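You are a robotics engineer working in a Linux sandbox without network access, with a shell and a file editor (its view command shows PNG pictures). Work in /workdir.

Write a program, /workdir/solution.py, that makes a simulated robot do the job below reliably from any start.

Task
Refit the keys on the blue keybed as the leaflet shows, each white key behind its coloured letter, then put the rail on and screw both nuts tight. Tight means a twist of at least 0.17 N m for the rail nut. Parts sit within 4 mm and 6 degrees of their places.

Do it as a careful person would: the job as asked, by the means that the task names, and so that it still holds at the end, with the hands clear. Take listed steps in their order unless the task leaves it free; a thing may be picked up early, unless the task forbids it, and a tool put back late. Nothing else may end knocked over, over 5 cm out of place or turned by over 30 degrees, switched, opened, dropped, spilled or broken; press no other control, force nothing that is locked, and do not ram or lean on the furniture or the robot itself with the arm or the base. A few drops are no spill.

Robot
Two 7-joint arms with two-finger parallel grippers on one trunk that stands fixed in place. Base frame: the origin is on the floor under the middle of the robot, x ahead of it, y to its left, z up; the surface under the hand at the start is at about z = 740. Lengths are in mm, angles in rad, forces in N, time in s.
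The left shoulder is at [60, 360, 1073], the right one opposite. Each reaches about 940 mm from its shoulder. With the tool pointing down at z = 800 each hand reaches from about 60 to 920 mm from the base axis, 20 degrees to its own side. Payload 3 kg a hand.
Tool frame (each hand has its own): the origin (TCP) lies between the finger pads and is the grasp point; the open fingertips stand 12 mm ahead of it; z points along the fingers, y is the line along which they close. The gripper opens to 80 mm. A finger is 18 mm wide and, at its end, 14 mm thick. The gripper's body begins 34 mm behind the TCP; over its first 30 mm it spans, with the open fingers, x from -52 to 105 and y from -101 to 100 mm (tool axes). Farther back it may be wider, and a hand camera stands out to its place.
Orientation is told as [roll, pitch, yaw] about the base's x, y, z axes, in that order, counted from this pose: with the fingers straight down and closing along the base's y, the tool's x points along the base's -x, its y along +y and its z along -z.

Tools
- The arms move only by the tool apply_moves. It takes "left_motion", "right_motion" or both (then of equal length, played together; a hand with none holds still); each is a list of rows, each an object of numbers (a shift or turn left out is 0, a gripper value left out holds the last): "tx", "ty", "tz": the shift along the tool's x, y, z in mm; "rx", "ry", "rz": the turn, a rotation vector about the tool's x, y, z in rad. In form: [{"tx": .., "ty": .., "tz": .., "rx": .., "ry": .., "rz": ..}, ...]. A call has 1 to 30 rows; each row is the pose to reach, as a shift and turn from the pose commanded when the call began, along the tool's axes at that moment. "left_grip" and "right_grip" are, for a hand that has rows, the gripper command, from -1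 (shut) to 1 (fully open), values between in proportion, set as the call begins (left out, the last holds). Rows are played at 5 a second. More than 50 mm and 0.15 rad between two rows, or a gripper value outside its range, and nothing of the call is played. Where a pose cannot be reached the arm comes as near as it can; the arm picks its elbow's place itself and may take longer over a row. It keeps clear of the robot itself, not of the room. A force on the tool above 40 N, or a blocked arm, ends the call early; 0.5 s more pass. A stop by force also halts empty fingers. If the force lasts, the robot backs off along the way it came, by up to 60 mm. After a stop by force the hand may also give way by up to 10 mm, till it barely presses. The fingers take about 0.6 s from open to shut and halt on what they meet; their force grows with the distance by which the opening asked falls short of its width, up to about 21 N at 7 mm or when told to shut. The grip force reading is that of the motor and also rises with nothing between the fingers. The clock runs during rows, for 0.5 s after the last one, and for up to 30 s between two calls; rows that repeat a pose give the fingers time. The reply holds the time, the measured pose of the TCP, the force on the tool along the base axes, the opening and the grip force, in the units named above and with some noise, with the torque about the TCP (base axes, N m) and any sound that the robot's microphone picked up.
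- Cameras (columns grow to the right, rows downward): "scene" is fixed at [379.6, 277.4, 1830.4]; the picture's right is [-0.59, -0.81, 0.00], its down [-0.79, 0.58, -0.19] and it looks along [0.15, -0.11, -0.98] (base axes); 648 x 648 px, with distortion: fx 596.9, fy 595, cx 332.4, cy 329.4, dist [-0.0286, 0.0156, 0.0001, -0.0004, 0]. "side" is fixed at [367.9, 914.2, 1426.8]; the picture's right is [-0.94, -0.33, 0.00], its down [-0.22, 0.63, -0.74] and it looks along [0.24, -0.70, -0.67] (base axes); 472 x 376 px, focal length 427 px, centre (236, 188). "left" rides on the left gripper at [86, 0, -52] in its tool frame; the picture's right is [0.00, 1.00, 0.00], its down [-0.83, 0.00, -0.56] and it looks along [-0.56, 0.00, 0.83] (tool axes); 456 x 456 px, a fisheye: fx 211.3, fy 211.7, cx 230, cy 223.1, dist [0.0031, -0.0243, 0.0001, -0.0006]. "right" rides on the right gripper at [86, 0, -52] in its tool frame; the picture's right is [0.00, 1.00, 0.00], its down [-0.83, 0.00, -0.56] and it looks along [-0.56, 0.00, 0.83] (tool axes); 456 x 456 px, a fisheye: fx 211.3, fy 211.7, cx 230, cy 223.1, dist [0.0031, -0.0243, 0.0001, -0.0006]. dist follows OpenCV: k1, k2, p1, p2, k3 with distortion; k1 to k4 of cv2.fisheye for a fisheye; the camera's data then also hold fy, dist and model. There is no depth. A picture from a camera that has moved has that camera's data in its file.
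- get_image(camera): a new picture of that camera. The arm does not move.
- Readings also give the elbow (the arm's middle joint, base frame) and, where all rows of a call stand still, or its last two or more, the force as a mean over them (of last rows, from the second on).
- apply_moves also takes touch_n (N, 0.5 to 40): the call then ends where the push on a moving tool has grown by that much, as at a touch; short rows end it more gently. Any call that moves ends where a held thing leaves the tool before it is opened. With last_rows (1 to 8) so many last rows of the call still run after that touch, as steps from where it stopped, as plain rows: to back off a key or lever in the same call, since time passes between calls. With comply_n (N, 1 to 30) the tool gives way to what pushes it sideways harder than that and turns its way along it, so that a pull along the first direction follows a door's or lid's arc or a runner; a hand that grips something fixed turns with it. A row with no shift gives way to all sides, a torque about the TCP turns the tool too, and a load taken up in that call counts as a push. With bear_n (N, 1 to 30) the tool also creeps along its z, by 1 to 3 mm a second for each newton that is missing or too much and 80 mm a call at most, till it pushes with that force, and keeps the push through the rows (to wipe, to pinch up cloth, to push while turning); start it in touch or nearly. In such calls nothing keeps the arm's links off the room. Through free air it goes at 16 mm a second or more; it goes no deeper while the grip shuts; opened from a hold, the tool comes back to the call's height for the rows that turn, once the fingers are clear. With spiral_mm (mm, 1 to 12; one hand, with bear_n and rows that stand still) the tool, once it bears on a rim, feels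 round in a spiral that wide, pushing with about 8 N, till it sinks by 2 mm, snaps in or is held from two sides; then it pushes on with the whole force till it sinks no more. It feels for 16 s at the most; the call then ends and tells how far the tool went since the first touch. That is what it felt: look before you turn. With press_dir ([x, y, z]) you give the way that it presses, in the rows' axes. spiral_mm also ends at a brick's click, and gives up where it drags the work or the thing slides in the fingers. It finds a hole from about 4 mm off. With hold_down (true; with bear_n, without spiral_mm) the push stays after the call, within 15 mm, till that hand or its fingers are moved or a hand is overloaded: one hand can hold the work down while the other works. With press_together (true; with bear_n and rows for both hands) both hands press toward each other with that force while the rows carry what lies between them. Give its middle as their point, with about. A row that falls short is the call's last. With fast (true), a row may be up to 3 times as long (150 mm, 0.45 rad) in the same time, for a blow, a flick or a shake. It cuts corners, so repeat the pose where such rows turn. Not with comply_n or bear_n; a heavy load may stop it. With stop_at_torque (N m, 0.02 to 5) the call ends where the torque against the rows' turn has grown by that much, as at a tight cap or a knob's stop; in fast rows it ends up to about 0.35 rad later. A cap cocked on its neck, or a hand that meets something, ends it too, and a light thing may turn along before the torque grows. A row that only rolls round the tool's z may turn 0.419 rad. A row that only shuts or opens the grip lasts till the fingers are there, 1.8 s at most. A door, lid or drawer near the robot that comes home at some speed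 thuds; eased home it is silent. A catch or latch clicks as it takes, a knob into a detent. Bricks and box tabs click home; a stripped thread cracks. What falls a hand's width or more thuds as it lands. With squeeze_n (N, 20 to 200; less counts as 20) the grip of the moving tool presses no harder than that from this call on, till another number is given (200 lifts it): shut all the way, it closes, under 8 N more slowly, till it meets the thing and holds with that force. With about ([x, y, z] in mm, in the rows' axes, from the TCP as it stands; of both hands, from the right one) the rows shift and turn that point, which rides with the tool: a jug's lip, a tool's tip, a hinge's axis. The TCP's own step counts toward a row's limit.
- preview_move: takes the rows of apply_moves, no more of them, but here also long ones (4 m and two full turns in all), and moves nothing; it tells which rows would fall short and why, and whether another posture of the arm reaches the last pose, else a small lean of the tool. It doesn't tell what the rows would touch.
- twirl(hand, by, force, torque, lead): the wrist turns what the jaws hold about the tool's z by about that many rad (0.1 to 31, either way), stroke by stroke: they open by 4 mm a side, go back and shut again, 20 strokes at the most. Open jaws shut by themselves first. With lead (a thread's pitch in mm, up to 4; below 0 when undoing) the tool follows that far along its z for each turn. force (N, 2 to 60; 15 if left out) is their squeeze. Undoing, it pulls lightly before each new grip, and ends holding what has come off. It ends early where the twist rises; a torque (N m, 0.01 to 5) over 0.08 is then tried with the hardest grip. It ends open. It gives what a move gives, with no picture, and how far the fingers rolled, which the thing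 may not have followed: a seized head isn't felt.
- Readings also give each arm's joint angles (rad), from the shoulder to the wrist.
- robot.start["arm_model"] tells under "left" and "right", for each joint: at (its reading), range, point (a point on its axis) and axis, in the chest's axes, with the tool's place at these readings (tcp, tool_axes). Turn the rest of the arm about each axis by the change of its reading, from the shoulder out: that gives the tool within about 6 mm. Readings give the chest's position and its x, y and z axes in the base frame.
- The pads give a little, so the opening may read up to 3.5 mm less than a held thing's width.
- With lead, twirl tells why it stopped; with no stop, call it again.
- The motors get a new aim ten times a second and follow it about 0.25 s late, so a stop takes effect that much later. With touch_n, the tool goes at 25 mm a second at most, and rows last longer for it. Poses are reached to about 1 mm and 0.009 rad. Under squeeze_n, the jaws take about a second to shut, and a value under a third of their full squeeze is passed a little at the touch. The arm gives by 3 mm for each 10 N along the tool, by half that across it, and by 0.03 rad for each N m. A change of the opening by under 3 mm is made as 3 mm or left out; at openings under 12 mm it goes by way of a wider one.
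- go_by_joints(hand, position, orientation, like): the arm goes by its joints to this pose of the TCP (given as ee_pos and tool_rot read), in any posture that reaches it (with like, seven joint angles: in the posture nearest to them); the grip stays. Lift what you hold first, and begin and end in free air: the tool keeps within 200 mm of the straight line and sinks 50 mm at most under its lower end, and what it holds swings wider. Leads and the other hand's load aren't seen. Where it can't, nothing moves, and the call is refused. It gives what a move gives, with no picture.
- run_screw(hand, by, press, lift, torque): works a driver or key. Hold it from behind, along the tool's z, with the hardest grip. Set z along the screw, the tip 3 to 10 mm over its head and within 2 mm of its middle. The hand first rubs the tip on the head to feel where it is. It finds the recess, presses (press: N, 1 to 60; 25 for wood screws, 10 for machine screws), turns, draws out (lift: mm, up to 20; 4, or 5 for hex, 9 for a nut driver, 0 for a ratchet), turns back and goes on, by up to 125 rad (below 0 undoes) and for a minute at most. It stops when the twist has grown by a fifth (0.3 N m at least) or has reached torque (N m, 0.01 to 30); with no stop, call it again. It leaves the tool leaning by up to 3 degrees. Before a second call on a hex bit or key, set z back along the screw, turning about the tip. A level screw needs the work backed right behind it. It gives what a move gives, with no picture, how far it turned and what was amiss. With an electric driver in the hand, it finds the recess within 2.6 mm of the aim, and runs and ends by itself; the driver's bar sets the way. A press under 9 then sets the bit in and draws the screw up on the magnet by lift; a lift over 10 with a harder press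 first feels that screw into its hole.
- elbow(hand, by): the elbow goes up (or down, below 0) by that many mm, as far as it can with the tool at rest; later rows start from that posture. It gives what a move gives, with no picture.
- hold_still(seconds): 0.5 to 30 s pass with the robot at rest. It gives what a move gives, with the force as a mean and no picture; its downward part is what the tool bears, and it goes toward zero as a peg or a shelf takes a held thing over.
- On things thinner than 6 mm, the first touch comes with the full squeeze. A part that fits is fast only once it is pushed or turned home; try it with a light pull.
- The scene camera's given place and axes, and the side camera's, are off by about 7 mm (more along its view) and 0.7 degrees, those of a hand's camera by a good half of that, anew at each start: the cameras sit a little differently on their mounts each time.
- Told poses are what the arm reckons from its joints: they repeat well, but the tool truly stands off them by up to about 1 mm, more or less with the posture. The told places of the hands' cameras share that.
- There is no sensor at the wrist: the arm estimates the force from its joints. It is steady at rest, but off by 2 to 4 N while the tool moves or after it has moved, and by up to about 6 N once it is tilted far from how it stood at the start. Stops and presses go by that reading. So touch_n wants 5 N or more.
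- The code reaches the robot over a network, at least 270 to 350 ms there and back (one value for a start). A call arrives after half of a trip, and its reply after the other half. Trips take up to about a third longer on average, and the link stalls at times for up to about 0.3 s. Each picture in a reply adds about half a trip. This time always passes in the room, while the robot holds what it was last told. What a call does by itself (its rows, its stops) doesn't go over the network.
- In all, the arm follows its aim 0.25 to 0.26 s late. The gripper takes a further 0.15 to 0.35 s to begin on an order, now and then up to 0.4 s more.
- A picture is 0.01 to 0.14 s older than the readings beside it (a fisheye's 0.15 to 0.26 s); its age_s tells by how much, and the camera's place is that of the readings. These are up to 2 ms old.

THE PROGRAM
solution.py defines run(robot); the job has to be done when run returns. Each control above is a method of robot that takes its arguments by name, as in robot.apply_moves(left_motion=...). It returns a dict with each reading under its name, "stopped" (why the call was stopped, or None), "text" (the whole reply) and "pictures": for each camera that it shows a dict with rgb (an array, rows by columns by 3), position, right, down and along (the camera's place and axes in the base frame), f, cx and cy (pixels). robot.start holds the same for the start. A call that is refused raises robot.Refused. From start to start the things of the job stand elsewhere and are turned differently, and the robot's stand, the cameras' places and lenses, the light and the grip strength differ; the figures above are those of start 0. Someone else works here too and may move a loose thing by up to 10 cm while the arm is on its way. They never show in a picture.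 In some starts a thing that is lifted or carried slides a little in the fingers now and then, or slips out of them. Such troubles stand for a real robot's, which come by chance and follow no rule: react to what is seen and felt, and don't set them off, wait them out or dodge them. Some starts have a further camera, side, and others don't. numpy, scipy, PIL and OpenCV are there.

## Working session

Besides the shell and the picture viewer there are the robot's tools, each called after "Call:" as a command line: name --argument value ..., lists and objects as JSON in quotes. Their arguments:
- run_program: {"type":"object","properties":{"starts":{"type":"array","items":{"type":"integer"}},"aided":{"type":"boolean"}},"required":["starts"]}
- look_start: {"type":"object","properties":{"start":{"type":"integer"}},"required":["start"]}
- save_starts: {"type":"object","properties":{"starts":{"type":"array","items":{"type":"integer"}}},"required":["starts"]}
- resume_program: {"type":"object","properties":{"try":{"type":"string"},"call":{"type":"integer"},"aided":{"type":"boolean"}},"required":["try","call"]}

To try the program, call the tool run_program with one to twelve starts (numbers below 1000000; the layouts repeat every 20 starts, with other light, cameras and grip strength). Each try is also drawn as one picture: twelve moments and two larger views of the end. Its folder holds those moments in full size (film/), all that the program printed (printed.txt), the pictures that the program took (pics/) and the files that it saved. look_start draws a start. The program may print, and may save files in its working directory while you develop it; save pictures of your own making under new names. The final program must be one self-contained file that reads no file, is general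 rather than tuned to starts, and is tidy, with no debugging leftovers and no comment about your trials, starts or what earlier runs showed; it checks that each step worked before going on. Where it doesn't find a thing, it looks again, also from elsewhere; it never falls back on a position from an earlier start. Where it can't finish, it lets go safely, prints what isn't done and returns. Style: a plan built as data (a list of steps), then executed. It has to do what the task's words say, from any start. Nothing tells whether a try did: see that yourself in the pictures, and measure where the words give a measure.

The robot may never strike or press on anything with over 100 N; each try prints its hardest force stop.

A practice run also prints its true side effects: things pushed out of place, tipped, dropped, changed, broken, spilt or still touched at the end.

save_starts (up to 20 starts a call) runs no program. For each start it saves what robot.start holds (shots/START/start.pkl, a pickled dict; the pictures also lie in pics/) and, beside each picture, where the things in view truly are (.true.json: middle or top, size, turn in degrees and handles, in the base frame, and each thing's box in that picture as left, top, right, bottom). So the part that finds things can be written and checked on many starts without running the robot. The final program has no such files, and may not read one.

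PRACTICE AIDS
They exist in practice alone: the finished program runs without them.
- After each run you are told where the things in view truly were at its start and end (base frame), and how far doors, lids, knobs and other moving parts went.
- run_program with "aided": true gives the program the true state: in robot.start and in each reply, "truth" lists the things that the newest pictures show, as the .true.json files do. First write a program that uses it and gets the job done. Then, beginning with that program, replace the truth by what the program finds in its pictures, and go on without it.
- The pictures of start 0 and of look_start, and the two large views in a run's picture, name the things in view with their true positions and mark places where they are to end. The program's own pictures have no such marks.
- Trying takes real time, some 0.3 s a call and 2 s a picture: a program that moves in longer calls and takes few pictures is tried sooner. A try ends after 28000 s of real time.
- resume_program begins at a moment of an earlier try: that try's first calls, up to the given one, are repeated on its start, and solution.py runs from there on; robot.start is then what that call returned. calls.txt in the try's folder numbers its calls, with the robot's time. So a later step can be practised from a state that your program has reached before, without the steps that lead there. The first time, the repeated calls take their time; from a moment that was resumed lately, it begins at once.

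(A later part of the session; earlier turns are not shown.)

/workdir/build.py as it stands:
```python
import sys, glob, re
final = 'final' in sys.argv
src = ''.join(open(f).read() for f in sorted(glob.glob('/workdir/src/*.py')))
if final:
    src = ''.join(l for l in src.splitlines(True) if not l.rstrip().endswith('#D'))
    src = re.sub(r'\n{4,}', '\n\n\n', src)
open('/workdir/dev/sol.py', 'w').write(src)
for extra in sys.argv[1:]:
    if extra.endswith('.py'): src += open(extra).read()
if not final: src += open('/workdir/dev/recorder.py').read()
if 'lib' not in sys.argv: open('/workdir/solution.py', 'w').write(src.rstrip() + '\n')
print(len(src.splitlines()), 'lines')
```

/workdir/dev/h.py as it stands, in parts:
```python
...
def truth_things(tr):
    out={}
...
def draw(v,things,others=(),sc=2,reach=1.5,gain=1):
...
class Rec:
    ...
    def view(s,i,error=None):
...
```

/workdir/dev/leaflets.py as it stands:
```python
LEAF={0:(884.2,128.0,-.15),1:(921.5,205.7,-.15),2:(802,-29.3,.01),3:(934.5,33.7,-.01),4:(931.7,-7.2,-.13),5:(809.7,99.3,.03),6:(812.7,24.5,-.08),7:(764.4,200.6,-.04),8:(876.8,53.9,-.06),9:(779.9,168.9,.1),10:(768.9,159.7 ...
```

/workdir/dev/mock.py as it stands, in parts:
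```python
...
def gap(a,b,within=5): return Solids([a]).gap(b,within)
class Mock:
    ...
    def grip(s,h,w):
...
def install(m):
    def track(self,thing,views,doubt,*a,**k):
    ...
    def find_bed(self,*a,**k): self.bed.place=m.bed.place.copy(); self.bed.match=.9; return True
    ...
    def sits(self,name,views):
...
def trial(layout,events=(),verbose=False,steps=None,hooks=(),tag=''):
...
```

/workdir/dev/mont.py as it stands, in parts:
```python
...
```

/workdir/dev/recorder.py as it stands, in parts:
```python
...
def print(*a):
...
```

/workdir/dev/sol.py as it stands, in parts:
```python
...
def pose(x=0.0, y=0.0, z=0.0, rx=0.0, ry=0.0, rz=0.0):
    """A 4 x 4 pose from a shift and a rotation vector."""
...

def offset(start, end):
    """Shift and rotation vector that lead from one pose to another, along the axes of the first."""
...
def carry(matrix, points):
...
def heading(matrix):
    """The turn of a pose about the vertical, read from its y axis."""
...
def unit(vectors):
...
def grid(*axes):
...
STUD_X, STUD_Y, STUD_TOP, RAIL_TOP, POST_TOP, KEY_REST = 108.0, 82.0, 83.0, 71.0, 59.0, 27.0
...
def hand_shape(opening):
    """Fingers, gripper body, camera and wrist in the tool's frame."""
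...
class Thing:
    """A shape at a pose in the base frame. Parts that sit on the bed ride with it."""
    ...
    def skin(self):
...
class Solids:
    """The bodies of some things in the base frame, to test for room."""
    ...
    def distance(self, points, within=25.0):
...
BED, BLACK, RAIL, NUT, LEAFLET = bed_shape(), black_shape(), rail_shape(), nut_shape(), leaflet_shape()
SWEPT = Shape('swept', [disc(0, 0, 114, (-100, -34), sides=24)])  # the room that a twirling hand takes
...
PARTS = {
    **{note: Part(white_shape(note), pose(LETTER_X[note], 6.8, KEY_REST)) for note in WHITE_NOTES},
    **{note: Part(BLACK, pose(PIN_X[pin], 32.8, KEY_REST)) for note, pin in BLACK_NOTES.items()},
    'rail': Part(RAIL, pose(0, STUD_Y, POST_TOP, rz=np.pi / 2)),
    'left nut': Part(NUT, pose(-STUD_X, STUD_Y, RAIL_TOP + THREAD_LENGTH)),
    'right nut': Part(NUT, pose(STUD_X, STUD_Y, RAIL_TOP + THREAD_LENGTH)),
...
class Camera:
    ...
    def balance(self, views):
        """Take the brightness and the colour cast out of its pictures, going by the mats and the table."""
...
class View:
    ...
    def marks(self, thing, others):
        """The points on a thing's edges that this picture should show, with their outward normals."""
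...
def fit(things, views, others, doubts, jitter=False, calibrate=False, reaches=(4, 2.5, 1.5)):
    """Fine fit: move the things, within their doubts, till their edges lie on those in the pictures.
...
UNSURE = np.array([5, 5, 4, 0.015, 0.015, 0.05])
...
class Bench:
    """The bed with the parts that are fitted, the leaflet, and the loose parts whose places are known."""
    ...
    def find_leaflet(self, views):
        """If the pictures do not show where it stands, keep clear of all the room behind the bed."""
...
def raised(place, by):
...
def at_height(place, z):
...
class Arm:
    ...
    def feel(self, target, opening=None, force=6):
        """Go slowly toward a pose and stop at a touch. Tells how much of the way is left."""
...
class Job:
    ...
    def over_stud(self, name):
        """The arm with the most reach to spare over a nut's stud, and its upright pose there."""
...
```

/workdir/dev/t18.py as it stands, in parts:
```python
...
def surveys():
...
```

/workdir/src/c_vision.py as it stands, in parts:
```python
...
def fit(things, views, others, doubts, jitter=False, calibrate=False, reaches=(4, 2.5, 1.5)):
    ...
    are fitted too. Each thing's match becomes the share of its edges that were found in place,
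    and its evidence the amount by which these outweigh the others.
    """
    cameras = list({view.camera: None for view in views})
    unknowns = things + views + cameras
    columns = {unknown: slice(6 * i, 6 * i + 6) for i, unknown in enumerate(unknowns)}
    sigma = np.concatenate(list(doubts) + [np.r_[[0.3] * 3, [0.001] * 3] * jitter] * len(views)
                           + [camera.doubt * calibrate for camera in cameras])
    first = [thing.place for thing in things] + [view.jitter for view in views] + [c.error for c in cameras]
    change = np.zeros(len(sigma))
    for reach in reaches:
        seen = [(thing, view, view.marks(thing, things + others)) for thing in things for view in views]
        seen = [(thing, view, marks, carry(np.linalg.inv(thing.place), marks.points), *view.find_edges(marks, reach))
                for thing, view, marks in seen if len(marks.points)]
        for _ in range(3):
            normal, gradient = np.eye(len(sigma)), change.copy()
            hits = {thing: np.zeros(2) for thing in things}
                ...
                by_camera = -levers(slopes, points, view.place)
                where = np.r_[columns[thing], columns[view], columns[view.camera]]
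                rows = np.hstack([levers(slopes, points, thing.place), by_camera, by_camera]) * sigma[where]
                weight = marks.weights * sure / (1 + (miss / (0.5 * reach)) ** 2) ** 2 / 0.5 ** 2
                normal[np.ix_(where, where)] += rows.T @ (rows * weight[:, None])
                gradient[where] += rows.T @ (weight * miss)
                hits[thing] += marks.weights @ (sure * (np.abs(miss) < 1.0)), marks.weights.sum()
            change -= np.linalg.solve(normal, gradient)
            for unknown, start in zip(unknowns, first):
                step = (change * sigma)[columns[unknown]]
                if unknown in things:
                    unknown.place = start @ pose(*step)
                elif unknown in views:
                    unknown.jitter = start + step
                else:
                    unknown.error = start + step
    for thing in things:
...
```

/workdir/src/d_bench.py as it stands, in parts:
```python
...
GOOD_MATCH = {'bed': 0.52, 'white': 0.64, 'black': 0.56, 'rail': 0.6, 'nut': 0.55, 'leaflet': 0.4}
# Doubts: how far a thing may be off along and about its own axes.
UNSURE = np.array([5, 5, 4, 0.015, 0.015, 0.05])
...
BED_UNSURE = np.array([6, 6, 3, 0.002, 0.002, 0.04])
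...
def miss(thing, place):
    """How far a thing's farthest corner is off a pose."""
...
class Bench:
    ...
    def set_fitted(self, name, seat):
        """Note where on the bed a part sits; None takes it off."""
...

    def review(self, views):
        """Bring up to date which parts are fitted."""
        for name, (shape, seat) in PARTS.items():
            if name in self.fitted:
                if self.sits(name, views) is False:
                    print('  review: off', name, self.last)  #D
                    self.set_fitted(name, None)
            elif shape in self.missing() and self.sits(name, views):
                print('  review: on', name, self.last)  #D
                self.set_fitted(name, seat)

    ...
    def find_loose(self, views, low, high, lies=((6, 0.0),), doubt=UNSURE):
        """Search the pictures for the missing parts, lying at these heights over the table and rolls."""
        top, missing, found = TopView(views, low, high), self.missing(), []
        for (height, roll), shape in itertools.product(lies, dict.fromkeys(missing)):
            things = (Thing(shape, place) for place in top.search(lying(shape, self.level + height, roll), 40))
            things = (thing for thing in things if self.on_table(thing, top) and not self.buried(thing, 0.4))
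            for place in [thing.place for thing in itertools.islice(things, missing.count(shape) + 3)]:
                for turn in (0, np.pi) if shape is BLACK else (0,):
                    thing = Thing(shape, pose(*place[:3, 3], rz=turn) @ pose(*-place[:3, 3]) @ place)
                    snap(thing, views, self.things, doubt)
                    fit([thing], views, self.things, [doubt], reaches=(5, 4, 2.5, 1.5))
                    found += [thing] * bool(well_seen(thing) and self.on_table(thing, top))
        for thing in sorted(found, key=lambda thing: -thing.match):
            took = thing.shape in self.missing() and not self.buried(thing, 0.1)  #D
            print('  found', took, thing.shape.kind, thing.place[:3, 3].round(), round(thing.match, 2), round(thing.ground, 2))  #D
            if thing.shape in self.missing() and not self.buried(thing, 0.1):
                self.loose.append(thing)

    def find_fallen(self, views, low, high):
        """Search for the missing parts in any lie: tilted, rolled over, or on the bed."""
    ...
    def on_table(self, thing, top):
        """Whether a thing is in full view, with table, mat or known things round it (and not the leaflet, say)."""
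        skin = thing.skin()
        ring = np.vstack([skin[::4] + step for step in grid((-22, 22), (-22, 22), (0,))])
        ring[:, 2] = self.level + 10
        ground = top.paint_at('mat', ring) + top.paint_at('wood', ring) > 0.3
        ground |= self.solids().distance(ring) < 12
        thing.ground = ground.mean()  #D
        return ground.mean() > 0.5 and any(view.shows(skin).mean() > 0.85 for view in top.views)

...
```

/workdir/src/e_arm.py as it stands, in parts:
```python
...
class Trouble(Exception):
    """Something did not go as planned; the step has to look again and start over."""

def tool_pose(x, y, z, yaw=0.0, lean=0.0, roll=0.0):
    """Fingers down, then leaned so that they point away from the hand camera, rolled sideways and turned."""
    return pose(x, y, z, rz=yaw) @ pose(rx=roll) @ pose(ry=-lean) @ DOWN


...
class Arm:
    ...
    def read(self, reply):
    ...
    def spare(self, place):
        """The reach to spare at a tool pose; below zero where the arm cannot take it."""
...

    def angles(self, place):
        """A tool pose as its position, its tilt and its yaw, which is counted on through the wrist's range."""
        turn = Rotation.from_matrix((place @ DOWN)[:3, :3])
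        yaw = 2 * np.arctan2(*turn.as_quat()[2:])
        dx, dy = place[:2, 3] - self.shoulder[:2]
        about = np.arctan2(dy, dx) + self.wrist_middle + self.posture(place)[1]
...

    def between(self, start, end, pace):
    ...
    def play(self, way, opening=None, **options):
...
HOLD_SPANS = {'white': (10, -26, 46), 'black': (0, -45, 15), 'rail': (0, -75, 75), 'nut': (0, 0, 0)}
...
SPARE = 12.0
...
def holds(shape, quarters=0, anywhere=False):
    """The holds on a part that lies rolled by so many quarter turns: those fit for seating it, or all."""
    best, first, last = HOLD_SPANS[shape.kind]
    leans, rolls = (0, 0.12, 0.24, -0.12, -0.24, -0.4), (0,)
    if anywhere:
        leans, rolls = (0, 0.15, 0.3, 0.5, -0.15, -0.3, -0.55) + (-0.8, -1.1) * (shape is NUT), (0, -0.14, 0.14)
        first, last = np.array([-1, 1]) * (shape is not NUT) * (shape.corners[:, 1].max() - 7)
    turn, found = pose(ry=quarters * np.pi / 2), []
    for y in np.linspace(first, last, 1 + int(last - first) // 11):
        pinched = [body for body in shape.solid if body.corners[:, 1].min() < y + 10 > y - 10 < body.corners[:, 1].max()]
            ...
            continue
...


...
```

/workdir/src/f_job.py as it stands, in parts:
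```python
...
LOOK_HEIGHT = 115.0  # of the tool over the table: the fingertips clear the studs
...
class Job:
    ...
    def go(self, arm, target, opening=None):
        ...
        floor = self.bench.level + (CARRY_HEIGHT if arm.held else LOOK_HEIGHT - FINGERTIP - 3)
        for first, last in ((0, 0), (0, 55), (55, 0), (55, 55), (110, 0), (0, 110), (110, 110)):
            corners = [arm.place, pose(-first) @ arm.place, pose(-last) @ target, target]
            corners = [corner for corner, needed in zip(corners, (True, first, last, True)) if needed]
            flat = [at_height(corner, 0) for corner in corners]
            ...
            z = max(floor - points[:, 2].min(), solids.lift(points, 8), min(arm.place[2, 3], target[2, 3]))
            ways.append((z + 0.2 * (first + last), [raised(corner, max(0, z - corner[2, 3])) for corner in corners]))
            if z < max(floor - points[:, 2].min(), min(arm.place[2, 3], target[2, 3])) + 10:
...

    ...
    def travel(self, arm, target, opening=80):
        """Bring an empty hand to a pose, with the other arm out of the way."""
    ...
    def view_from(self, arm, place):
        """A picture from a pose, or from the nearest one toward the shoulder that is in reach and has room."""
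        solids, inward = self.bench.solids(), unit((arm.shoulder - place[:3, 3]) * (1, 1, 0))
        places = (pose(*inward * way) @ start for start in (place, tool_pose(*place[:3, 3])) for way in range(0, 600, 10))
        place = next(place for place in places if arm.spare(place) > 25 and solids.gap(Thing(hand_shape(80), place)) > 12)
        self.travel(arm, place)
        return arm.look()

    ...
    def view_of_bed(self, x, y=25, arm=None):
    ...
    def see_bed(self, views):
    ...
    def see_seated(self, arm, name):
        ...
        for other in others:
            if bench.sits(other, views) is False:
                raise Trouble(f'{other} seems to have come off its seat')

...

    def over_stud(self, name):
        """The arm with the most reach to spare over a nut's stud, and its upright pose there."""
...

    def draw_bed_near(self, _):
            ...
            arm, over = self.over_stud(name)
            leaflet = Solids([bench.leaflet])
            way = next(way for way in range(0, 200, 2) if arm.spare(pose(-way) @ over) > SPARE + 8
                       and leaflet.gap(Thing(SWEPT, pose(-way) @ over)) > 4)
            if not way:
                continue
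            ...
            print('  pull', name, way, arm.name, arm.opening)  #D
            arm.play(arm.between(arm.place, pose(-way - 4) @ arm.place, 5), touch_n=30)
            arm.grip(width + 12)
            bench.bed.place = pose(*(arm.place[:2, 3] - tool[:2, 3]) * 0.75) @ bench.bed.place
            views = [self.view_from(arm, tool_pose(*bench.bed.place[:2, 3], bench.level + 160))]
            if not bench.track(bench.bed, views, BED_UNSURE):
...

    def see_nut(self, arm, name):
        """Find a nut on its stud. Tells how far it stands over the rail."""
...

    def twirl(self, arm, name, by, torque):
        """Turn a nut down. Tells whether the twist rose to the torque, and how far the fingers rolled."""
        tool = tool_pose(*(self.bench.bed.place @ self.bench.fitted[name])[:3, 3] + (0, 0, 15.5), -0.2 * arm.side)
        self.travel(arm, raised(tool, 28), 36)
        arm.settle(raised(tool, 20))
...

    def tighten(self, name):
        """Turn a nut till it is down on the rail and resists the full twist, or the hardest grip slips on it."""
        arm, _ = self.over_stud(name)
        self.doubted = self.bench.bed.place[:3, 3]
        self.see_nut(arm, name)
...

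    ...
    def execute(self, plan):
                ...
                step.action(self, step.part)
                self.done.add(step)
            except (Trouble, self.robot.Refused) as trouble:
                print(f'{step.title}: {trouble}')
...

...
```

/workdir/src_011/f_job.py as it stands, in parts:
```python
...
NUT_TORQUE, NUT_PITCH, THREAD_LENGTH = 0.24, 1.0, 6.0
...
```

```bash
cd /workdir; cat > /tmp/ed.py <<'E'
import re
def sub(f,a,b,n=1):
    s=open(f).read(); assert s.count(a)>=1,(f,a); assert n!=1 or s.count(a)==1,('many',f,a); open(f,'w').write(s.replace(a,b))
E
cat > /tmp/e1.py <<'E'
exec(open('/tmp/ed.py').read())
F='src/f_job.py'; D='src/d_bench.py'; A='src/e_arm.py'
sub(F,'''        """A picture from a pose, or from the nearest one toward the shoulder that is in reach and has room."""
        solids, inward = self.bench.solids(), unit((arm.shoulder - place[:3, 3]) * (1, 1, 0))
        places = (pose(*inward * way) @ start for start in (place, tool_pose(*place[:3, 3])) for way in range(0, 600, 10))
        place = next(place for place in places if arm.spare(place) > 25 and solids.gap(Thing(hand_shape(80), place)) > 12)
        self.travel(arm, place)
''','''        """A picture from a pose, or from the nearest one that is in reach and has room."""
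        solids, inward = self.bench.solids(), unit((arm.shoulder - place[:3, 3]) * (1, 1, 0))
        changes = sorted(grid(range(0, 400, 10), np.arange(-5, 6) * 0.2), key=lambda change: change[0] + 200 * abs(change[1]))
        places = (pose(*inward * way) @ place @ pose(rz=turn) for way, turn in changes)
        places = (place for place in places if arm.spare(place) > 25 and solids.gap(Thing(hand_shape(80), place)) > 12)
        self.travel(arm, first(places, 'there is no place to look from'))
''')
sub(A,'''def tool_pose(''','''def first(choices, complaint):
    for choice in choices:
        return choice
    raise Trouble(complaint)


def tool_pose(''')
sub(F,'''        for first, last in ((0, 0), (0, 55), (55, 0), (55, 55), (110, 0), (0, 110), (110, 110)):
            corners = [arm.place, pose(-first) @ arm.place, pose(-last) @ target, target]
            corners = [corner for corner, needed in zip(corners, (True, first, last, True)) if needed]''','''        for early, late in ((0, 0), (0, 55), (55, 0), (55, 55), (110, 0), (0, 110), (110, 110)):
            corners = [arm.place, pose(-early) @ arm.place, pose(-late) @ target, target]
            corners = [corner for corner, needed in zip(corners, (True, early, late, True)) if needed]''')
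sub(F,'0.2 * (first + last)','0.2 * (early + late)')
sub(A,'''    best, first, last = HOLD_SPANS[shape.kind]''','''    best, front, back = HOLD_SPANS[shape.kind]''')
sub(A,'''        first, last = np.array([-1, 1])''','''        front, back = np.array([-1, 1])''')
sub(A,'np.linspace(first, last, 1 + int(last - first) // 11)','np.linspace(front, back, 1 + int(back - front) // 11)')
sub('src/c_vision.py','    first = [thing.place for','    starts = [thing.place for')
sub('src/c_vision.py','zip(unknowns, first)','zip(unknowns, starts)')
sub(F,'''            way = next(way for way in range(0, 200, 2) if arm.spare(pose(-way) @ over) > SPARE + 8
                       and leaflet.gap(Thing(SWEPT, pose(-way) @ over)) > 4)
''','''            way = first((way for way in range(0, 50, 2) if arm.spare(pose(-way) @ over) > SPARE + 8
                         and leaflet.gap(Thing(SWEPT, pose(-way) @ over)) > 4), 'a stud is out of reach')
''')
sub(F,'''                self.done.add(step)
''','''                self.done = set(plan[:plan.index(step) + 1])
''')
sub(D,'''        """Bring up to date which parts are fitted."""
        for name, (shape, seat) in PARTS.items():
            if name in self.fitted:
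                if self.sits(name, views) is False:''','''        """Bring up to date which parts are fitted."""
        for name, (shape, seat) in PARTS.items():
            if name in self.fitted:
                if self.seems_off(name, views):''')
sub(D,'''    def review(self, views):''','''    def seems_off(self, name, views):
        """Whether the pictures show a fitted part's seat empty. What lies under the rail or a nut cannot leave."""
        covered = any(LAYERS[PARTS[other].shape.kind] > LAYERS[PARTS[name].shape.kind] for other in self.fitted)
        return not covered and self.sits(name, views) is False

    def review(self, views):''')
sub(D,'''# Doubts: how far''','''LAYERS = {'white': 0, 'black': 0, 'rail': 1, 'nut': 2}
# Doubts: how far''')
sub(F,"            if bench.sits(other, views) is False:","            if bench.seems_off(other, views):")
sub(D,'''                self.loose.append(thing)

''','''                self.note(thing)

    def note(self, thing):
        """Take up a part that has been found: on its seat, or loose."""
        for name, (shape, seat) in PARTS.items():
            if shape is thing.shape and name not in self.fitted and miss(thing, self.bed.place @ seat) < 4:
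                return self.set_fitted(name, seat)
        self.loose.append(thing)

''')
E
python3 /tmp/e1.py && python3 build.py lib && cd dev && (timeout 570 python3 mock.py "[7,1,13]" > /tmp/a.txt 2>&1 & timeout 570 python3 mock.py "[4,3,19]" > /tmp/b.txt 2>&1; wait); cat /tmp/a.txt /tmp/b.txt | cut -c1-600; cat t15.py; ls ../runs
```

```text
1644 lines
7  OK seated 16 clock 838 calls 303 pics 87 carries 16 spare 26 cpu 16 [] []
1  OK seated 16 clock 868 calls 338 pics 95 carries 19 spare 13 cpu 17 [] []
13  FAILED seated 0 clock 56 calls 29 pics 13 carries 0 spare 29 cpu 1 [] ['have the keybed within reach: a stud is out of reach', 'have the keybed within reach: a stud is out of reach', 'have the keybed within reach: a stud is out of reach', 'have the keybed within reach: a stud is out of reach']
4  OK seated 16 clock 868 calls 319 pics 89 carries 17 spare 13 cpu 18 [] []
3  OK seated 16 clock 874 calls 329 pics 92 carries 18 spare 13 cpu 18 [] []
19  OK seated 16 clock 799 calls 302 pics 87 carries 16 spare 21 cpu 15 [] []
from h import *
from t18 import surveys
for name,V in surveys():
    if len(sys.argv)>1 and not any(a in name for a in sys.argv[1:]): continue
    V=V[:12]; cams=list({v.camera:0 for v in V})
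    for c in cams: c.balance(V)
    T=truth_things([t for v in V for t in v.truth]); t0=time.time()
    B=Bench(); b=T[0].place[:2,3]+(10,-15)
    print('==',name,[c.gain for c in cams])
    B.find_bed(V,b,200,True)
    B.find_loose(V,b-(330,640),b+(290,640))
    B.calibrate(V); print(round(time.time()-t0),[c.error for c in cams],'MISSING',[NAME[s] for s in B.missing()])
    for t in B.things:
        o=min((offset(u.place,t.place) for u in T if u.shape is t.shape),key=lambda o:np.hypot(o[0],o[1]))
        if t.shape is not NUT and (np.abs(o[:3]).max()>4 or abs(np.sin(o[5]/(1 if t.shape is RAIL else 2)))>.03): print('WRONG',name,NAME[t.shape],o)
002_start7
003_start19
004_start19
005_start19
006_start0
006_start1
006_start13
006_start14
006_start17
006_start7
007_start4
008_start6
009_start19
009_start6
010_start0
010_start1
010_start19
010_start7
011_start0
011_start1
011_start13
011_start14
011_start19
011_start2
011_start4
011_start7
012_start0
012_start4
```

```bash
cd /workdir/dev; cat > /tmp/t.py <<'E'
import sys; sys.path.insert(0,'/workdir/dev')
from mock import *
for l in range(20):
    m=Mock(l); install(m); job=Job(m); m.arms={a.name:a for a in job.arms}; m.job=job
    job.bench.bed.place=m.bed.place; job.bench.leaflet.place=m.leaflet.place; out=[]
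    for name in ('left nut','right nut'):
        arm,over=job.over_stud(name); L=Solids([m.leaflet])
        out+=[arm.name,over[:2,3].round(),round(arm.spare(over)),round(L.gap(Thing(SWEPT,over),60)),next(w for w in range(0,200,2) if arm.spare(pose(-w)@over)>20),next(w for w in range(0,200,2) if L.gap(Thing(SWEPT,pose(-w)@over))>4)]
    print(l,*out)
E
python3 /tmp/t.py
```

```text
0 left [778. 243.] 78 60 0 0 left [763.  28.] 28 52 0 0
1 left [840. 295.] 23 43 0 0 left [821.  80.] -5 31 28 0
2 left [744. 100.] 74 11 0 0 right [ 721. -115.] 100 33 0 0
3 left [803. 149.] 34 60 0 0 right [795. -67.] 14 60 8 0
4 left [834.  91.] -13 57 36 0 right [ 826. -125.] 5 39 18 0
5 left [742. 193.] 104 18 0 0 right [738. -23.] 49 27 0 0
6 left [708. 169.] 130 58 0 0 right [708. -47.] 86 47 0 0
7 left [469. 264.] 205 60 0 0 left [683. 294.] 180 36 0 0
8 left [757. 145.] 76 60 0 0 right [723. -68.] 81 60 0 0
9 left [675. 303.] 188 40 0 0 left [656.  88.] 150 60 0 0
10 left [668. 270.] 191 51 0 0 left [702.  57.] 96 18 0 0
11 left [682. 325.] 182 42 0 0 left [690. 109.] 128 34 0 0
12 left [644.  90.] 162 60 0 0 right [ 640. -126.] 180 60 0 0
13 left [826. 215.] 27 45 0 0 right [814.  -1.] -29 60 56 0
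14 left [786. 143.] 48 50 0 0 right [786. -73.] 25 60 0 0
15 left [770. 212.] 80 35 0 0 right [778.  -4.] 5 47 18 0
16 left [646. 159.] 186 60 0 0 left [627. -56.] 102 60 0 0
17 left [752. 212.] 98 60 0 0 right [764.  -4.] 17 60 4 0
18 left [688. 255.] 169 37 0 0 left [680.  39.] 107 56 0 0
19 left [696. 246.] 160 10 0 0 left [669.  32.] 114 57 0 0
```

```bash
cd /workdir; grep -hE "pull|survey" runs/011_start{13,1,4,14}/log.txt | cut -c1-200; ls runs/011_start13; grep -iE "pushed|out of place" runs/*/printed.txt | head -5 | cut -c1-200
```

```text
survey [737.8 111.1 737.5] -1.617 [array([ 1.136,  1.679, -2.216, -0.003, -0.005, -0.008]), array([ 4.672, -0.646,  5.401,  0.001,  0.   , -0.005])] missing []
  pull right nut 58 left 20.0
  pulled [ -4.43  -41.826  -0.066  -0.004   0.001  -0.116]
  pull right nut 4 left 20.0
  pulled [ 0.554 -4.255  0.563 -0.     0.    -0.018]
survey [748.2 194.1 737.5] -1.652 [array([-2.451,  1.844,  2.128, -0.003, -0.006,  0.001]), array([ 0.726,  0.989, -5.384, -0.002, -0.   , -0.006])] missing []
  pull right nut 28 left 20.1
  pulled [ -1.575 -23.025  -0.12   -0.002   0.001  -0.057]
survey [748.5 -15.6 739.7] -1.615 [array([-3.819, -0.792,  4.879, -0.018, -0.   ,  0.001]), array([ 2.93 , -1.278,  3.429,  0.004,  0.004,  0.003])] missing []
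  pull left nut 38 left 19.9
  pulled [  5.972 -29.078  -0.357  -0.003  -0.001   0.077]
survey [704.8  33.8 738.8] -1.568 [array([-5.612, -4.214, -5.171,  0.001,  0.013, -0.011]), array([-2.277,  0.365,  3.64 ,  0.003,  0.   ,  0.001])] missing []
calls.txt
film
film.png
log.txt
pics
printed.txt
rec.pkl
solution.py
```

```bash
cd /workdir; cat > /tmp/e1.py <<'E'
exec(open('/tmp/ed.py').read())
F='src/f_job.py'
sub(F,'''            leaflet = Solids([bench.leaflet])
            way = first((way for way in range(0, 50, 2) if arm.spare(pose(-way) @ over) > SPARE + 8
                         and leaflet.gap(Thing(SWEPT, pose(-way) @ over)) > 4), 'a stud is out of reach')
''','''            leaflet, inward = Solids([bench.leaflet]), arm.inward(over)
            way = first((way for way in range(0, 70, 2) if arm.spare(pose(*inward * way) @ over) > SPARE + 5
                         and leaflet.gap(Thing(SWEPT, pose(*inward * way) @ over)) > 4), 'a stud is out of reach')
''')
sub(F,'''            arm.play(arm.between(arm.place, pose(-way - 4) @ arm.place, 5), touch_n=30)
            arm.grip(width + 12)
            bench.bed.place = pose(*(arm.place[:2, 3] - tool[:2, 3]) * 0.75) @ bench.bed.place
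''','''            # The hand turns as the bed would by itself, so that the bed's middle moves least.
            lever = np.cross(post[:3, 3] - bench.bed.place[:3, 3], inward)[2]
            turn = way * lever / (150 ** 2 + lever ** 2)
            drawn = pose(*tool[:3, 3] + inward * (way + 4), rz=turn) @ pose(*-tool[:3, 3])
            arm.play(arm.between(arm.place, drawn @ tool, 5), touch_n=30)
            arm.grip(width + 12)
            bench.bed.place = arm.place @ np.linalg.inv(tool) @ bench.bed.place
''')
sub(F,"solids, inward = self.bench.solids(), unit((arm.shoulder - place[:3, 3]) * (1, 1, 0))","solids, inward = self.bench.solids(), arm.inward(place)")
sub('src/e_arm.py','''    def angles(self, place):''','''    def inward(self, place):
        """The level direction from a pose toward the shoulder."""
        return unit((self.shoulder - place[:3, 3]) * (1, 1, 0))

    def angles(self, place):''')
sub('dev/t15.py','for t in B.things:','for t in [B.bed]+B.loose:')
E
python3 /tmp/e1.py && python3 build.py lib && cd dev && (timeout 570 python3 mock.py "[13,1]" > /tmp/a.txt 2>&1 & timeout 570 python3 mock.py "[4,15]" > /tmp/b.txt 2>&1; wait); cat /tmp/a.txt /tmp/b.txt | cut -c1-600; time bash s15.sh "009 010" "006"
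```

```text
1652 lines
13  OK seated 16 clock 865 calls 330 pics 92 carries 18 spare 15 cpu 30 ["fit the white key E: left ['held-bed'] touch=None"] []
1  OK seated 16 clock 870 calls 339 pics 95 carries 19 spare 13 cpu 22 [] []
4  OK seated 16 clock 907 calls 342 pics 94 carries 19 spare 13 cpu 32 [] []
15  OK seated 16 clock 845 calls 325 pics 92 carries 18 spare 19 cpu 23 [] []
MISSING [] MISSING [] MISSING ['rail'] MISSING [] MISSING [] MISSING [] Error: list index out of range MISSING [] MISSING [] MISSING [] MISSING [] MISSING [] MISSING [] Error: list index out of range ('bed', 'True') 12 [0.77, 0.8, 0.81, 0.82, 0.82, 0.83]
('black', 'False') 58 [0.71, 0.71, 0.72, 0.72, 0.74, 0.74]
('black', 'True') 60 [0.73, 0.75, 0.75, 0.75, 0.77, 0.77]
('nut', 'True') 24 [0.78, 0.82, 0.83, 0.84, 0.85, 0.85]
('rail', 'True') 11 [0.61, 0.65, 0.67, 0.69, 0.71, 0.73]
('white', 'False') 5 [0.64, 0.66, 0.66, 0.67, 0.69]
('white', 'True') 96 [0.84, 0.85, 0.86, 0.86, 0.87, 0.88]
real	4m3.144s
user	7m24.993s
sys	0m5.276s
```

```bash
cd /workdir/dev; grep -E "==|rail|Error" /tmp/a.txt /tmp/b.txt | cut -c1-130 | grep -vE "^.*==.*array" | head -30; grep -B22 "MISSING \['rail" /tmp/a.txt | grep == | cut -c1-40; python3 mock.py "[13]" v | sed -n 1,22p | cut -c1-200
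```

```text
/tmp/a.txt:  found True rail [680. 450. 758.] 0.71 0.59
/tmp/a.txt:  found True rail [730. 349. 756.] 0.74 0.6
/tmp/a.txt:39 [array([-0.626,  0.538,  2.255, -0.   ,  0.003,  0.   ]), array([-0.377, -3.264, -0.869,  0.   , -0.001, -0.006])] M
/tmp/a.txt:  found True rail [806. 511. 754.] 0.81 0.58
/tmp/a.txt:  found True rail [680. 450. 757.] 0.69 0.59
/tmp/a.txt:  found True rail [663. 499. 755.] 0.77 0.59
/tmp/a.txt:IndexError: list index out of range
/tmp/b.txt:  found True rail [764. 442. 756.] 0.65 0.59
/tmp/b.txt:  found True rail [806. 511. 754.] 0.82 0.59
/tmp/b.txt:  found True rail [662. 498. 755.] 0.67 0.59
/tmp/b.txt:  found True rail [830. 400. 756.] 0.61 0.59
/tmp/b.txt:  found True rail [782. 355. 757.] 0.78 0.59
/tmp/b.txt:  found True rail [780. 401. 755.] 0.73 0.6
/tmp/b.txt:IndexError: list index out of range
13  OK seated 16 clock 865 calls 330 pics 92 carries 18 spare 15 cpu 22 ["fit the white key E: left ['held-bed'] touch=None"] []
find the keybed and the parts 0 0
leaflet [930.  78. 740.] 0.05 0.9
survey [738. 111. 740.] -1.623 [array([0., 0., 0., 0., 0., 0.]), array([0., 0., 0., 0., 0., 0.])] missing []
have the keybed within reach 0 51
  pull right nut 48 left 19.7
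  pulled [-29.046 -34.424   0.      0.     -0.     -0.121]
fit the white key C 0 81
  pick left moved [-0.  0.  0.  0.  0.  0.] match 0.9 hold [  4.7  -26.   -24.82  -0.19  -0.19  -1.56] spare 40
  between [-0.  0.  0.  0.  0.  0.] 0.9
  held [ 0. -0.  0.  0.  0.  0.] 0.9 bed [ 0.  0.  0. -0.  0.  0.] 0.9
  down: rise 11.4 left [0. 0. 0.] z 803.2 F [0, 0, 0]
  seated True None bed 0.9
fit the white key D 0 105
  pick left moved [0. 0. 0. 0. 0. 0.] match 0.9 hold [  0.    10.   -23.5    0.     0.    -1.57] spare 176
  between [0. 0. 0. 0. 0. 0.] 0.9
  held [-0.  0.  0. -0. -0. -0.] 0.9 bed [ 0.  0.  0. -0.  0.  0.] 0.9
  down: rise 10.9 left [0. 0. 0.] z 801.4 F [0, 0, 0]
  seated True None bed 0.9
fit the white key E 0 126
  pick left moved [0. 0. 0. 0. 0. 0.] match 0.9 hold [ -4.7   10.   -23.5    0.     0.    -1.57] spare 173
  between [0. 0. 0. 0. 0. 0.] 0.9
```

```bash
cd /workdir/dev; cat > /tmp/t.py <<'E'
import sys; sys.path.insert(0,'/workdir/dev')
import mock
from mock import *
old=Mock.say
def say(s,m):
    h=m.split()[0]; t=s.held[h][0]; builtins.print(s.job.step,offset(s.bed.place,t.place).round(2), gap(s.bed,t))
    old(s,m)
Mock.say=say
trial(13,steps=range(5))
E
python3 /tmp/t.py | head; cat > /tmp/t2.py <<'E'
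import sys; sys.path.insert(0,'/workdir/dev')
from h import *
from t18 import surveys
for name,V in surveys():
    if name not in ('010_start1','006_start1','006_start0'): continue
    V=V[:12]; cams=list({v.camera:0 for v in V})
    for c in cams: c.balance(V)
    T=truth_things([t for v in V for t in v.truth]); B=Bench(); b=T[0].place[:2,3]
    B.find_bed(V,b,200,True)
    r=[t for t in T if t.shape is RAIL][0]; print(r.place[:3,3],heading(r.place))
    fit([r],V,B.things,[UNSURE],reaches=(5,4,2.5,1.5)); print(name,r.match,r.evidence)
    if name=='010_start1':
        ims=[]
        for v in V:
            m=v.marks(r,B.things)
            if len(m.points)>10:
                im=draw(v,[r],B.things,2); c=(m.pixels.mean(0)*2).astype(int); c=np.clip(c,200,912-200); ims.append(im[c[1]-200:c[1]+200,c[0]-200:c[0]+200])
        cv2.imwrite('/workdir/v/a.png',np.hstack(ims[:4]))
E
python3 /tmp/t2.py
```

```text
fit the white key E [-132.05  -58.75    9.     -0.      0.      0.17] -7.27697191611685
13  OK seated 3 clock 149 calls 85 pics 27 carries 4 spare 29 cpu 5 ["fit the white key E: left ['held-bed'] touch=None"] []
bed [748.1 194.5 737.3] 0.84
[807. 512. 757.] 0.03490658503988659
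010_start1 0.8142368678230103 43.377979509825224Traceback (most recent call last):
  File "/tmp/t2.py", line 4, in <module>
    for name,V in surveys():
                  ~~~~~~~^^
  File "/workdir/dev/t18.py", line 9, in surveys
    r=Rec(run.split('/')[-2]); yield r.run,[r.view(i) for i in range(1,13)]
                                            ~~~~~~^^^
  File "/workdir/dev/h.py", line 40, in view
    m=s.log['views'][i]; f=s.files[m['n']-1]; j=json.load(open(f+'.json')); j['rgb']=cv2.imread(f+'.png')[:,:,::-1]
      ~~~~~~~~~~~~~~^^^
IndexError: list index out of range
```

View /workdir/v/a.png

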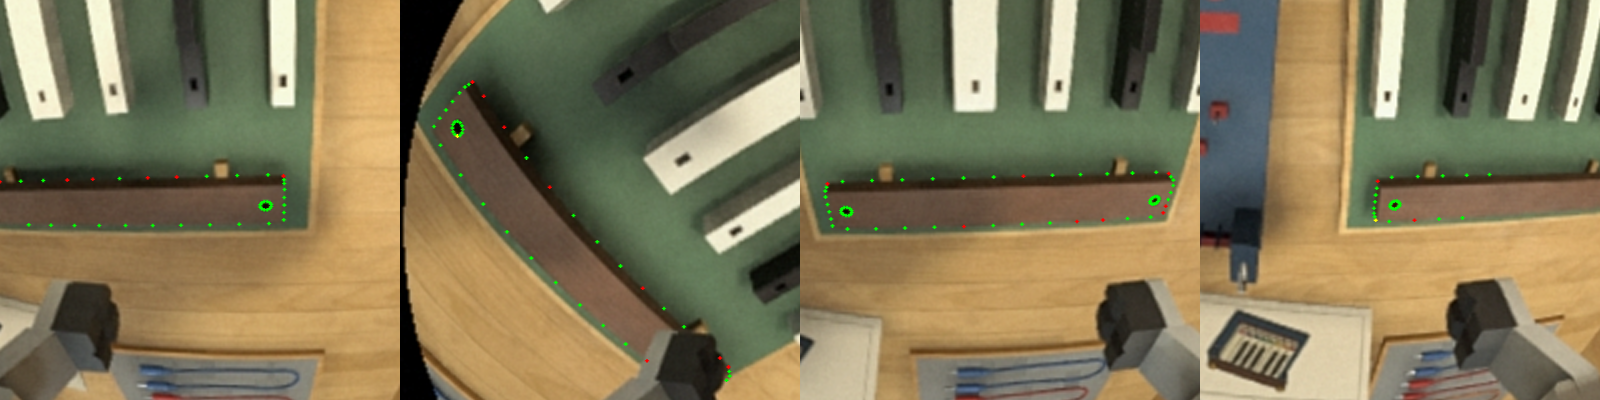

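```bash
cd /workdir; cat > /tmp/e1.py <<'E'
exec(open('/tmp/ed.py').read())
F='src/f_job.py'; D='src/d_bench.py'
s=open(F).read()
a=s.index('    def over_stud(self, name):'); b=s.index('    def see_nut(self')
s=s[:a]+'''    def over_stud(self, arm, name):
        """The pose in which a hand takes a nut on its stud to turn it."""
        seat = self.bench.fitted.get(name, PARTS[name].seat)
        return tool_pose(*(self.bench.bed.place @ seat)[:3, 3] + (0, 0, 15.5), -0.2 * arm.side)

    def pulls(self, name):
        """The ways to slide the bed by a post till an upright hand can turn freely over its stud, each with its cost."""
        bed, leaflet = self.bench.bed.place, Solids([self.bench.leaflet])
        corners = carry(bed, BED.bodies[0].corners)
        for arm, angle in itertools.product(self.arms, (0, -0.2, 0.2, -0.4, 0.4)):
            over, direction = raised(self.over_stud(arm, name), -THREAD_LENGTH), pose(rz=angle)[:3, :3] @ (-1, 0, 0)
            ways = (way for way in range(0, 70, 2) if arm.spare(pose(*direction * way) @ over) > SPARE + 5
                    and leaflet.gap(Thing(SWEPT, pose(*direction * way) @ over)) > 4)
            for way in itertools.islice(ways, 1):
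                # The hand turns as the bed would by itself, and makes up for the give of the arm.
                lever, way = np.cross(over[:3, 3] - bed[:3, 3], direction)[2], way + 4 * (way > 0)
                motion = pose(*over[:3, 3] + direction * way, rz=way * lever / (150 ** 2 + lever ** 2)) @ pose(*-over[:3, 3])
                shifts = carry(motion, corners) - corners
                yield np.linalg.norm(shifts.mean(axis=0)) + np.abs(shifts[:, 1]).max(), arm, motion

    def draw_bed_near(self, _):
        """Where a stud is out of an upright hand's reach, pull the bed a little nearer by that post."""
        bench = self.bench
        for name in ('left nut', 'right nut') * 2:
            cost, arm, motion = first(sorted(self.pulls(name), key=lambda pull: pull[0]), 'a stud is out of reach')
            if cost < 1:
                continue
            self.see_bed([self.view_of_bed(0, arm=arm)])
            before = bench.bed.place  #D
            post, leaflet = bench.bed.place @ pose(*PARTS[name].seat[:2, 3], POST_TOP + 3), Solids([bench.leaflet])
            grips = [(post @ tool_pose(0, 0, 0, quarter * np.pi / 2, lean), 20 if quarter % 2 else 40)
                     for lean in (0, 0.12, -0.12, 0.24, -0.24, -0.4) for quarter in (1, 3, 0, 2)]
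            tool, width = first(((tool, width) for tool, width in grips if arm.spare(tool) > SPARE
                                 and leaflet.gap(Thing(hand_shape(width + 12), tool)) > 8), 'the post is out of reach')
            self.travel(arm, at_height(tool, bench.level + LOOK_HEIGHT), width + 12)
            if arm.feel(tool) > 2:
                raise Trouble('the fingers met something beside the post')
            arm.grip(0)
            print('  pull', name, round(cost), offset(bench.bed.place, motion @ bench.bed.place).round(2), arm.name, arm.opening)  #D
            arm.play(arm.between(arm.place, motion @ arm.place, 5), touch_n=30)
            arm.grip(width + 12)
            bench.bed.place = pose(*(motion @ bench.bed.place)[:3, 3], rz=heading(motion @ bench.bed.place))
            views = [self.view_from(arm, tool_pose(*bench.bed.place[:2, 3], bench.level + 160))]
            if not bench.track(bench.bed, views, BED_UNSURE):
                self.doubted = bench.bed.place[:3, 3]
                raise Trouble('the keybed did not follow')
            print('  pulled', offset(before, bench.bed.place).round(3))  #D

'''+s[b:]
open(F,'w').write(s)
sub(F,'''        tool = tool_pose(*(self.bench.bed.place @ self.bench.fitted[name])[:3, 3] + (0, 0, 15.5), -0.2 * arm.side)
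''','''        tool = self.over_stud(arm, name)
''')
sub(F,'''        arm, _ = self.over_stud(name)
''','''        arm = max(self.arms, key=lambda arm: (min(arm.spare(self.over_stud(arm, name)), 40), not arm.parked))
''')
sub(F,"            bench.bed.place = pose(*(motion @ bench.bed.place)[:3, 3], rz=heading(motion @ bench.bed.place))\n","            bench.bed.place = motion @ bench.bed.place\n")
sub(D,'''        ring[:, 2] = self.level + 10
''','''        ring[:, 2] = skin[:, 2].mean()
        ring = ring[Solids([thing]).distance(ring) > 10]
        ring[:, 2] = self.level + 10
''')
sub('dev/t18.py',"yield r.run,[r.view(i) for i in range(1,13)]","\n            if len(r.log['views'])>12 and r.log['views'][1]['truth']: yield r.run,[r.view(i) for i in range(1,13)]")
E
python3 /tmp/e1.py; cat dev/t18.py | head -12;  python3 build.py lib && cd dev && (timeout 570 python3 mock.py "[13,1,17]" v > /tmp/a.txt 2>&1 & timeout 570 python3 mock.py "[4,15,3]" v > /tmp/b.txt 2>&1; wait); cat /tmp/a.txt /tmp/b.txt | grep -E "seated [0-9]|pull" | cut -c1-300
```

```text
from h import *
from t16 import view8
def surveys():
    for s in (0,1,7,13,14,17):
        L,V,c=load(f'006_start{s}')
        for l,v in zip(L,V): v.name=l['cam']; v.truth=l.get('truth')
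        yield f'006_{s}',[v for v in V if v.tool is not None]
    for run in sorted(glob.glob('/workdir/runs/*/rec.pkl')):
        r=Rec(run.split('/')[-2]); 
            if len(r.log['views'])>12 and r.log['views'][1]['truth']: yield r.run,[r.view(i) for i in range(1,13)]
if __name__=='__main__':
  for name,V in surveys():
1661 lines
13  OK seated 16 clock 893 calls 333 pics 92 carries 18 spare 13 cpu 28 [] []
  pull right nut 55 [  0.73 -31.98   0.     0.     0.    -0.18] right 19.7
  pulled [  0.728 -31.985  -0.      0.     -0.     -0.177]
1  OK seated 16 clock 870 calls 339 pics 95 carries 19 spare 13 cpu 22 [] []
  pull right nut 32 [  1.05 -18.9    0.     0.     0.    -0.11] left 19.7
  pulled [  1.055 -18.897  -0.      0.      0.     -0.105]
17  OK seated 16 clock 848 calls 319 pics 90 carries 17 spare 17 cpu 21 [] []
4  OK seated 16 clock 906 calls 342 pics 94 carries 19 spare 13 cpu 27 [] []
  pull left nut 38 [  2.92 -22.33   0.     0.     0.     0.12] left 19.7
  pulled [  2.923 -22.334   0.      0.      0.      0.117]
  pull right nut 11 [ 0.48 -5.9   0.    0.   -0.   -0.03] right 19.7
  pulled [ 0.484 -5.899 -0.     0.    -0.    -0.033]
15  OK seated 16 clock 871 calls 329 pics 92 carries 18 spare 23 cpu 23 [] []
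  pull right nut 19 [  1.75 -10.26   0.     0.     0.    -0.06] right 19.7
  pulled [  1.749 -10.257   0.     -0.     -0.     -0.059]
3  OK seated 16 clock 874 calls 329 pics 92 carries 18 spare 13 cpu 23 [] []
  pull right nut 8 [-0.25 -4.92  0.    0.    0.   -0.03] right 19.7
  pulled [-0.249 -4.923  0.    -0.    -0.    -0.026]
```

```bash
cd /workdir/dev; python3 - <<'E'
s=open('t18.py').read().replace("r=Rec(run.split('/')[-2]); \n            if","r=Rec(run.split('/')[-2])\n        if"); open('t18.py','w').write(s)
E
cat > t29.py <<'E'
# find_leaflet on recorded surveys
from h import *
from leaflets import LEAF
import sol
for run in sys.argv[1:]:
    r=Rec(run); V=[r.view(i) for i in range(13)]
    for c in r.cams.values(): c.balance(V)
    B=Bench(); T=truth_things([t for v in V[1:] for t in v.truth]); b=[t for t in T if t.shape is BED][0].place[:2,3]
    sol.print=lambda *a:None
    B.find_bed(V[1:],b,200,True); t0=time.time(); B.find_leaflet(V)
    L=LEAF[int(run.split('start')[1])%20]
    print(run,(np.r_[B.leaflet.place[:2,3],heading(B.leaflet.place)]-L).round(2),round(B.leaflet.match,2),round(time.time()-t0,1))
E
(python3 t29.py 011_start{0,1,13,14,19} > /tmp/a.txt 2>&1 & python3 t29.py 011_start{2,4,7} 009_start6 010_start19 > /tmp/b.txt 2>&1; wait); cat /tmp/a.txt /tmp/b.txt
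```

```text
011_start0 [-21.15   0.95   0.01] 0.68 0.3
011_start1 [ 1.9   0.98 -0.01] 0.9 0.2
011_start13 [3.   3.46 0.01] 0.51 0.2
011_start14 [-3.44 -0.88  0.  ] 0.69 0.3
011_start19 [ 0.41 -1.35  0.  ] 0.57 0.3
011_start2 [-4.81 30.52 -0.01] 0.38 0.3
011_start4 [-1.09 -2.16  0.01] 0.52 0.2
011_start7 [-0.11  4.26 -0.01] 0.85 0.3
009_start6 [-5.06 -0.54 -0.  ] 0.52 0.2
010_start19 [ 2.18  0.8  -0.01] 0.69 0.3
```

```bash
cd /workdir; python3 build.py
```

```text
1661 lines
```

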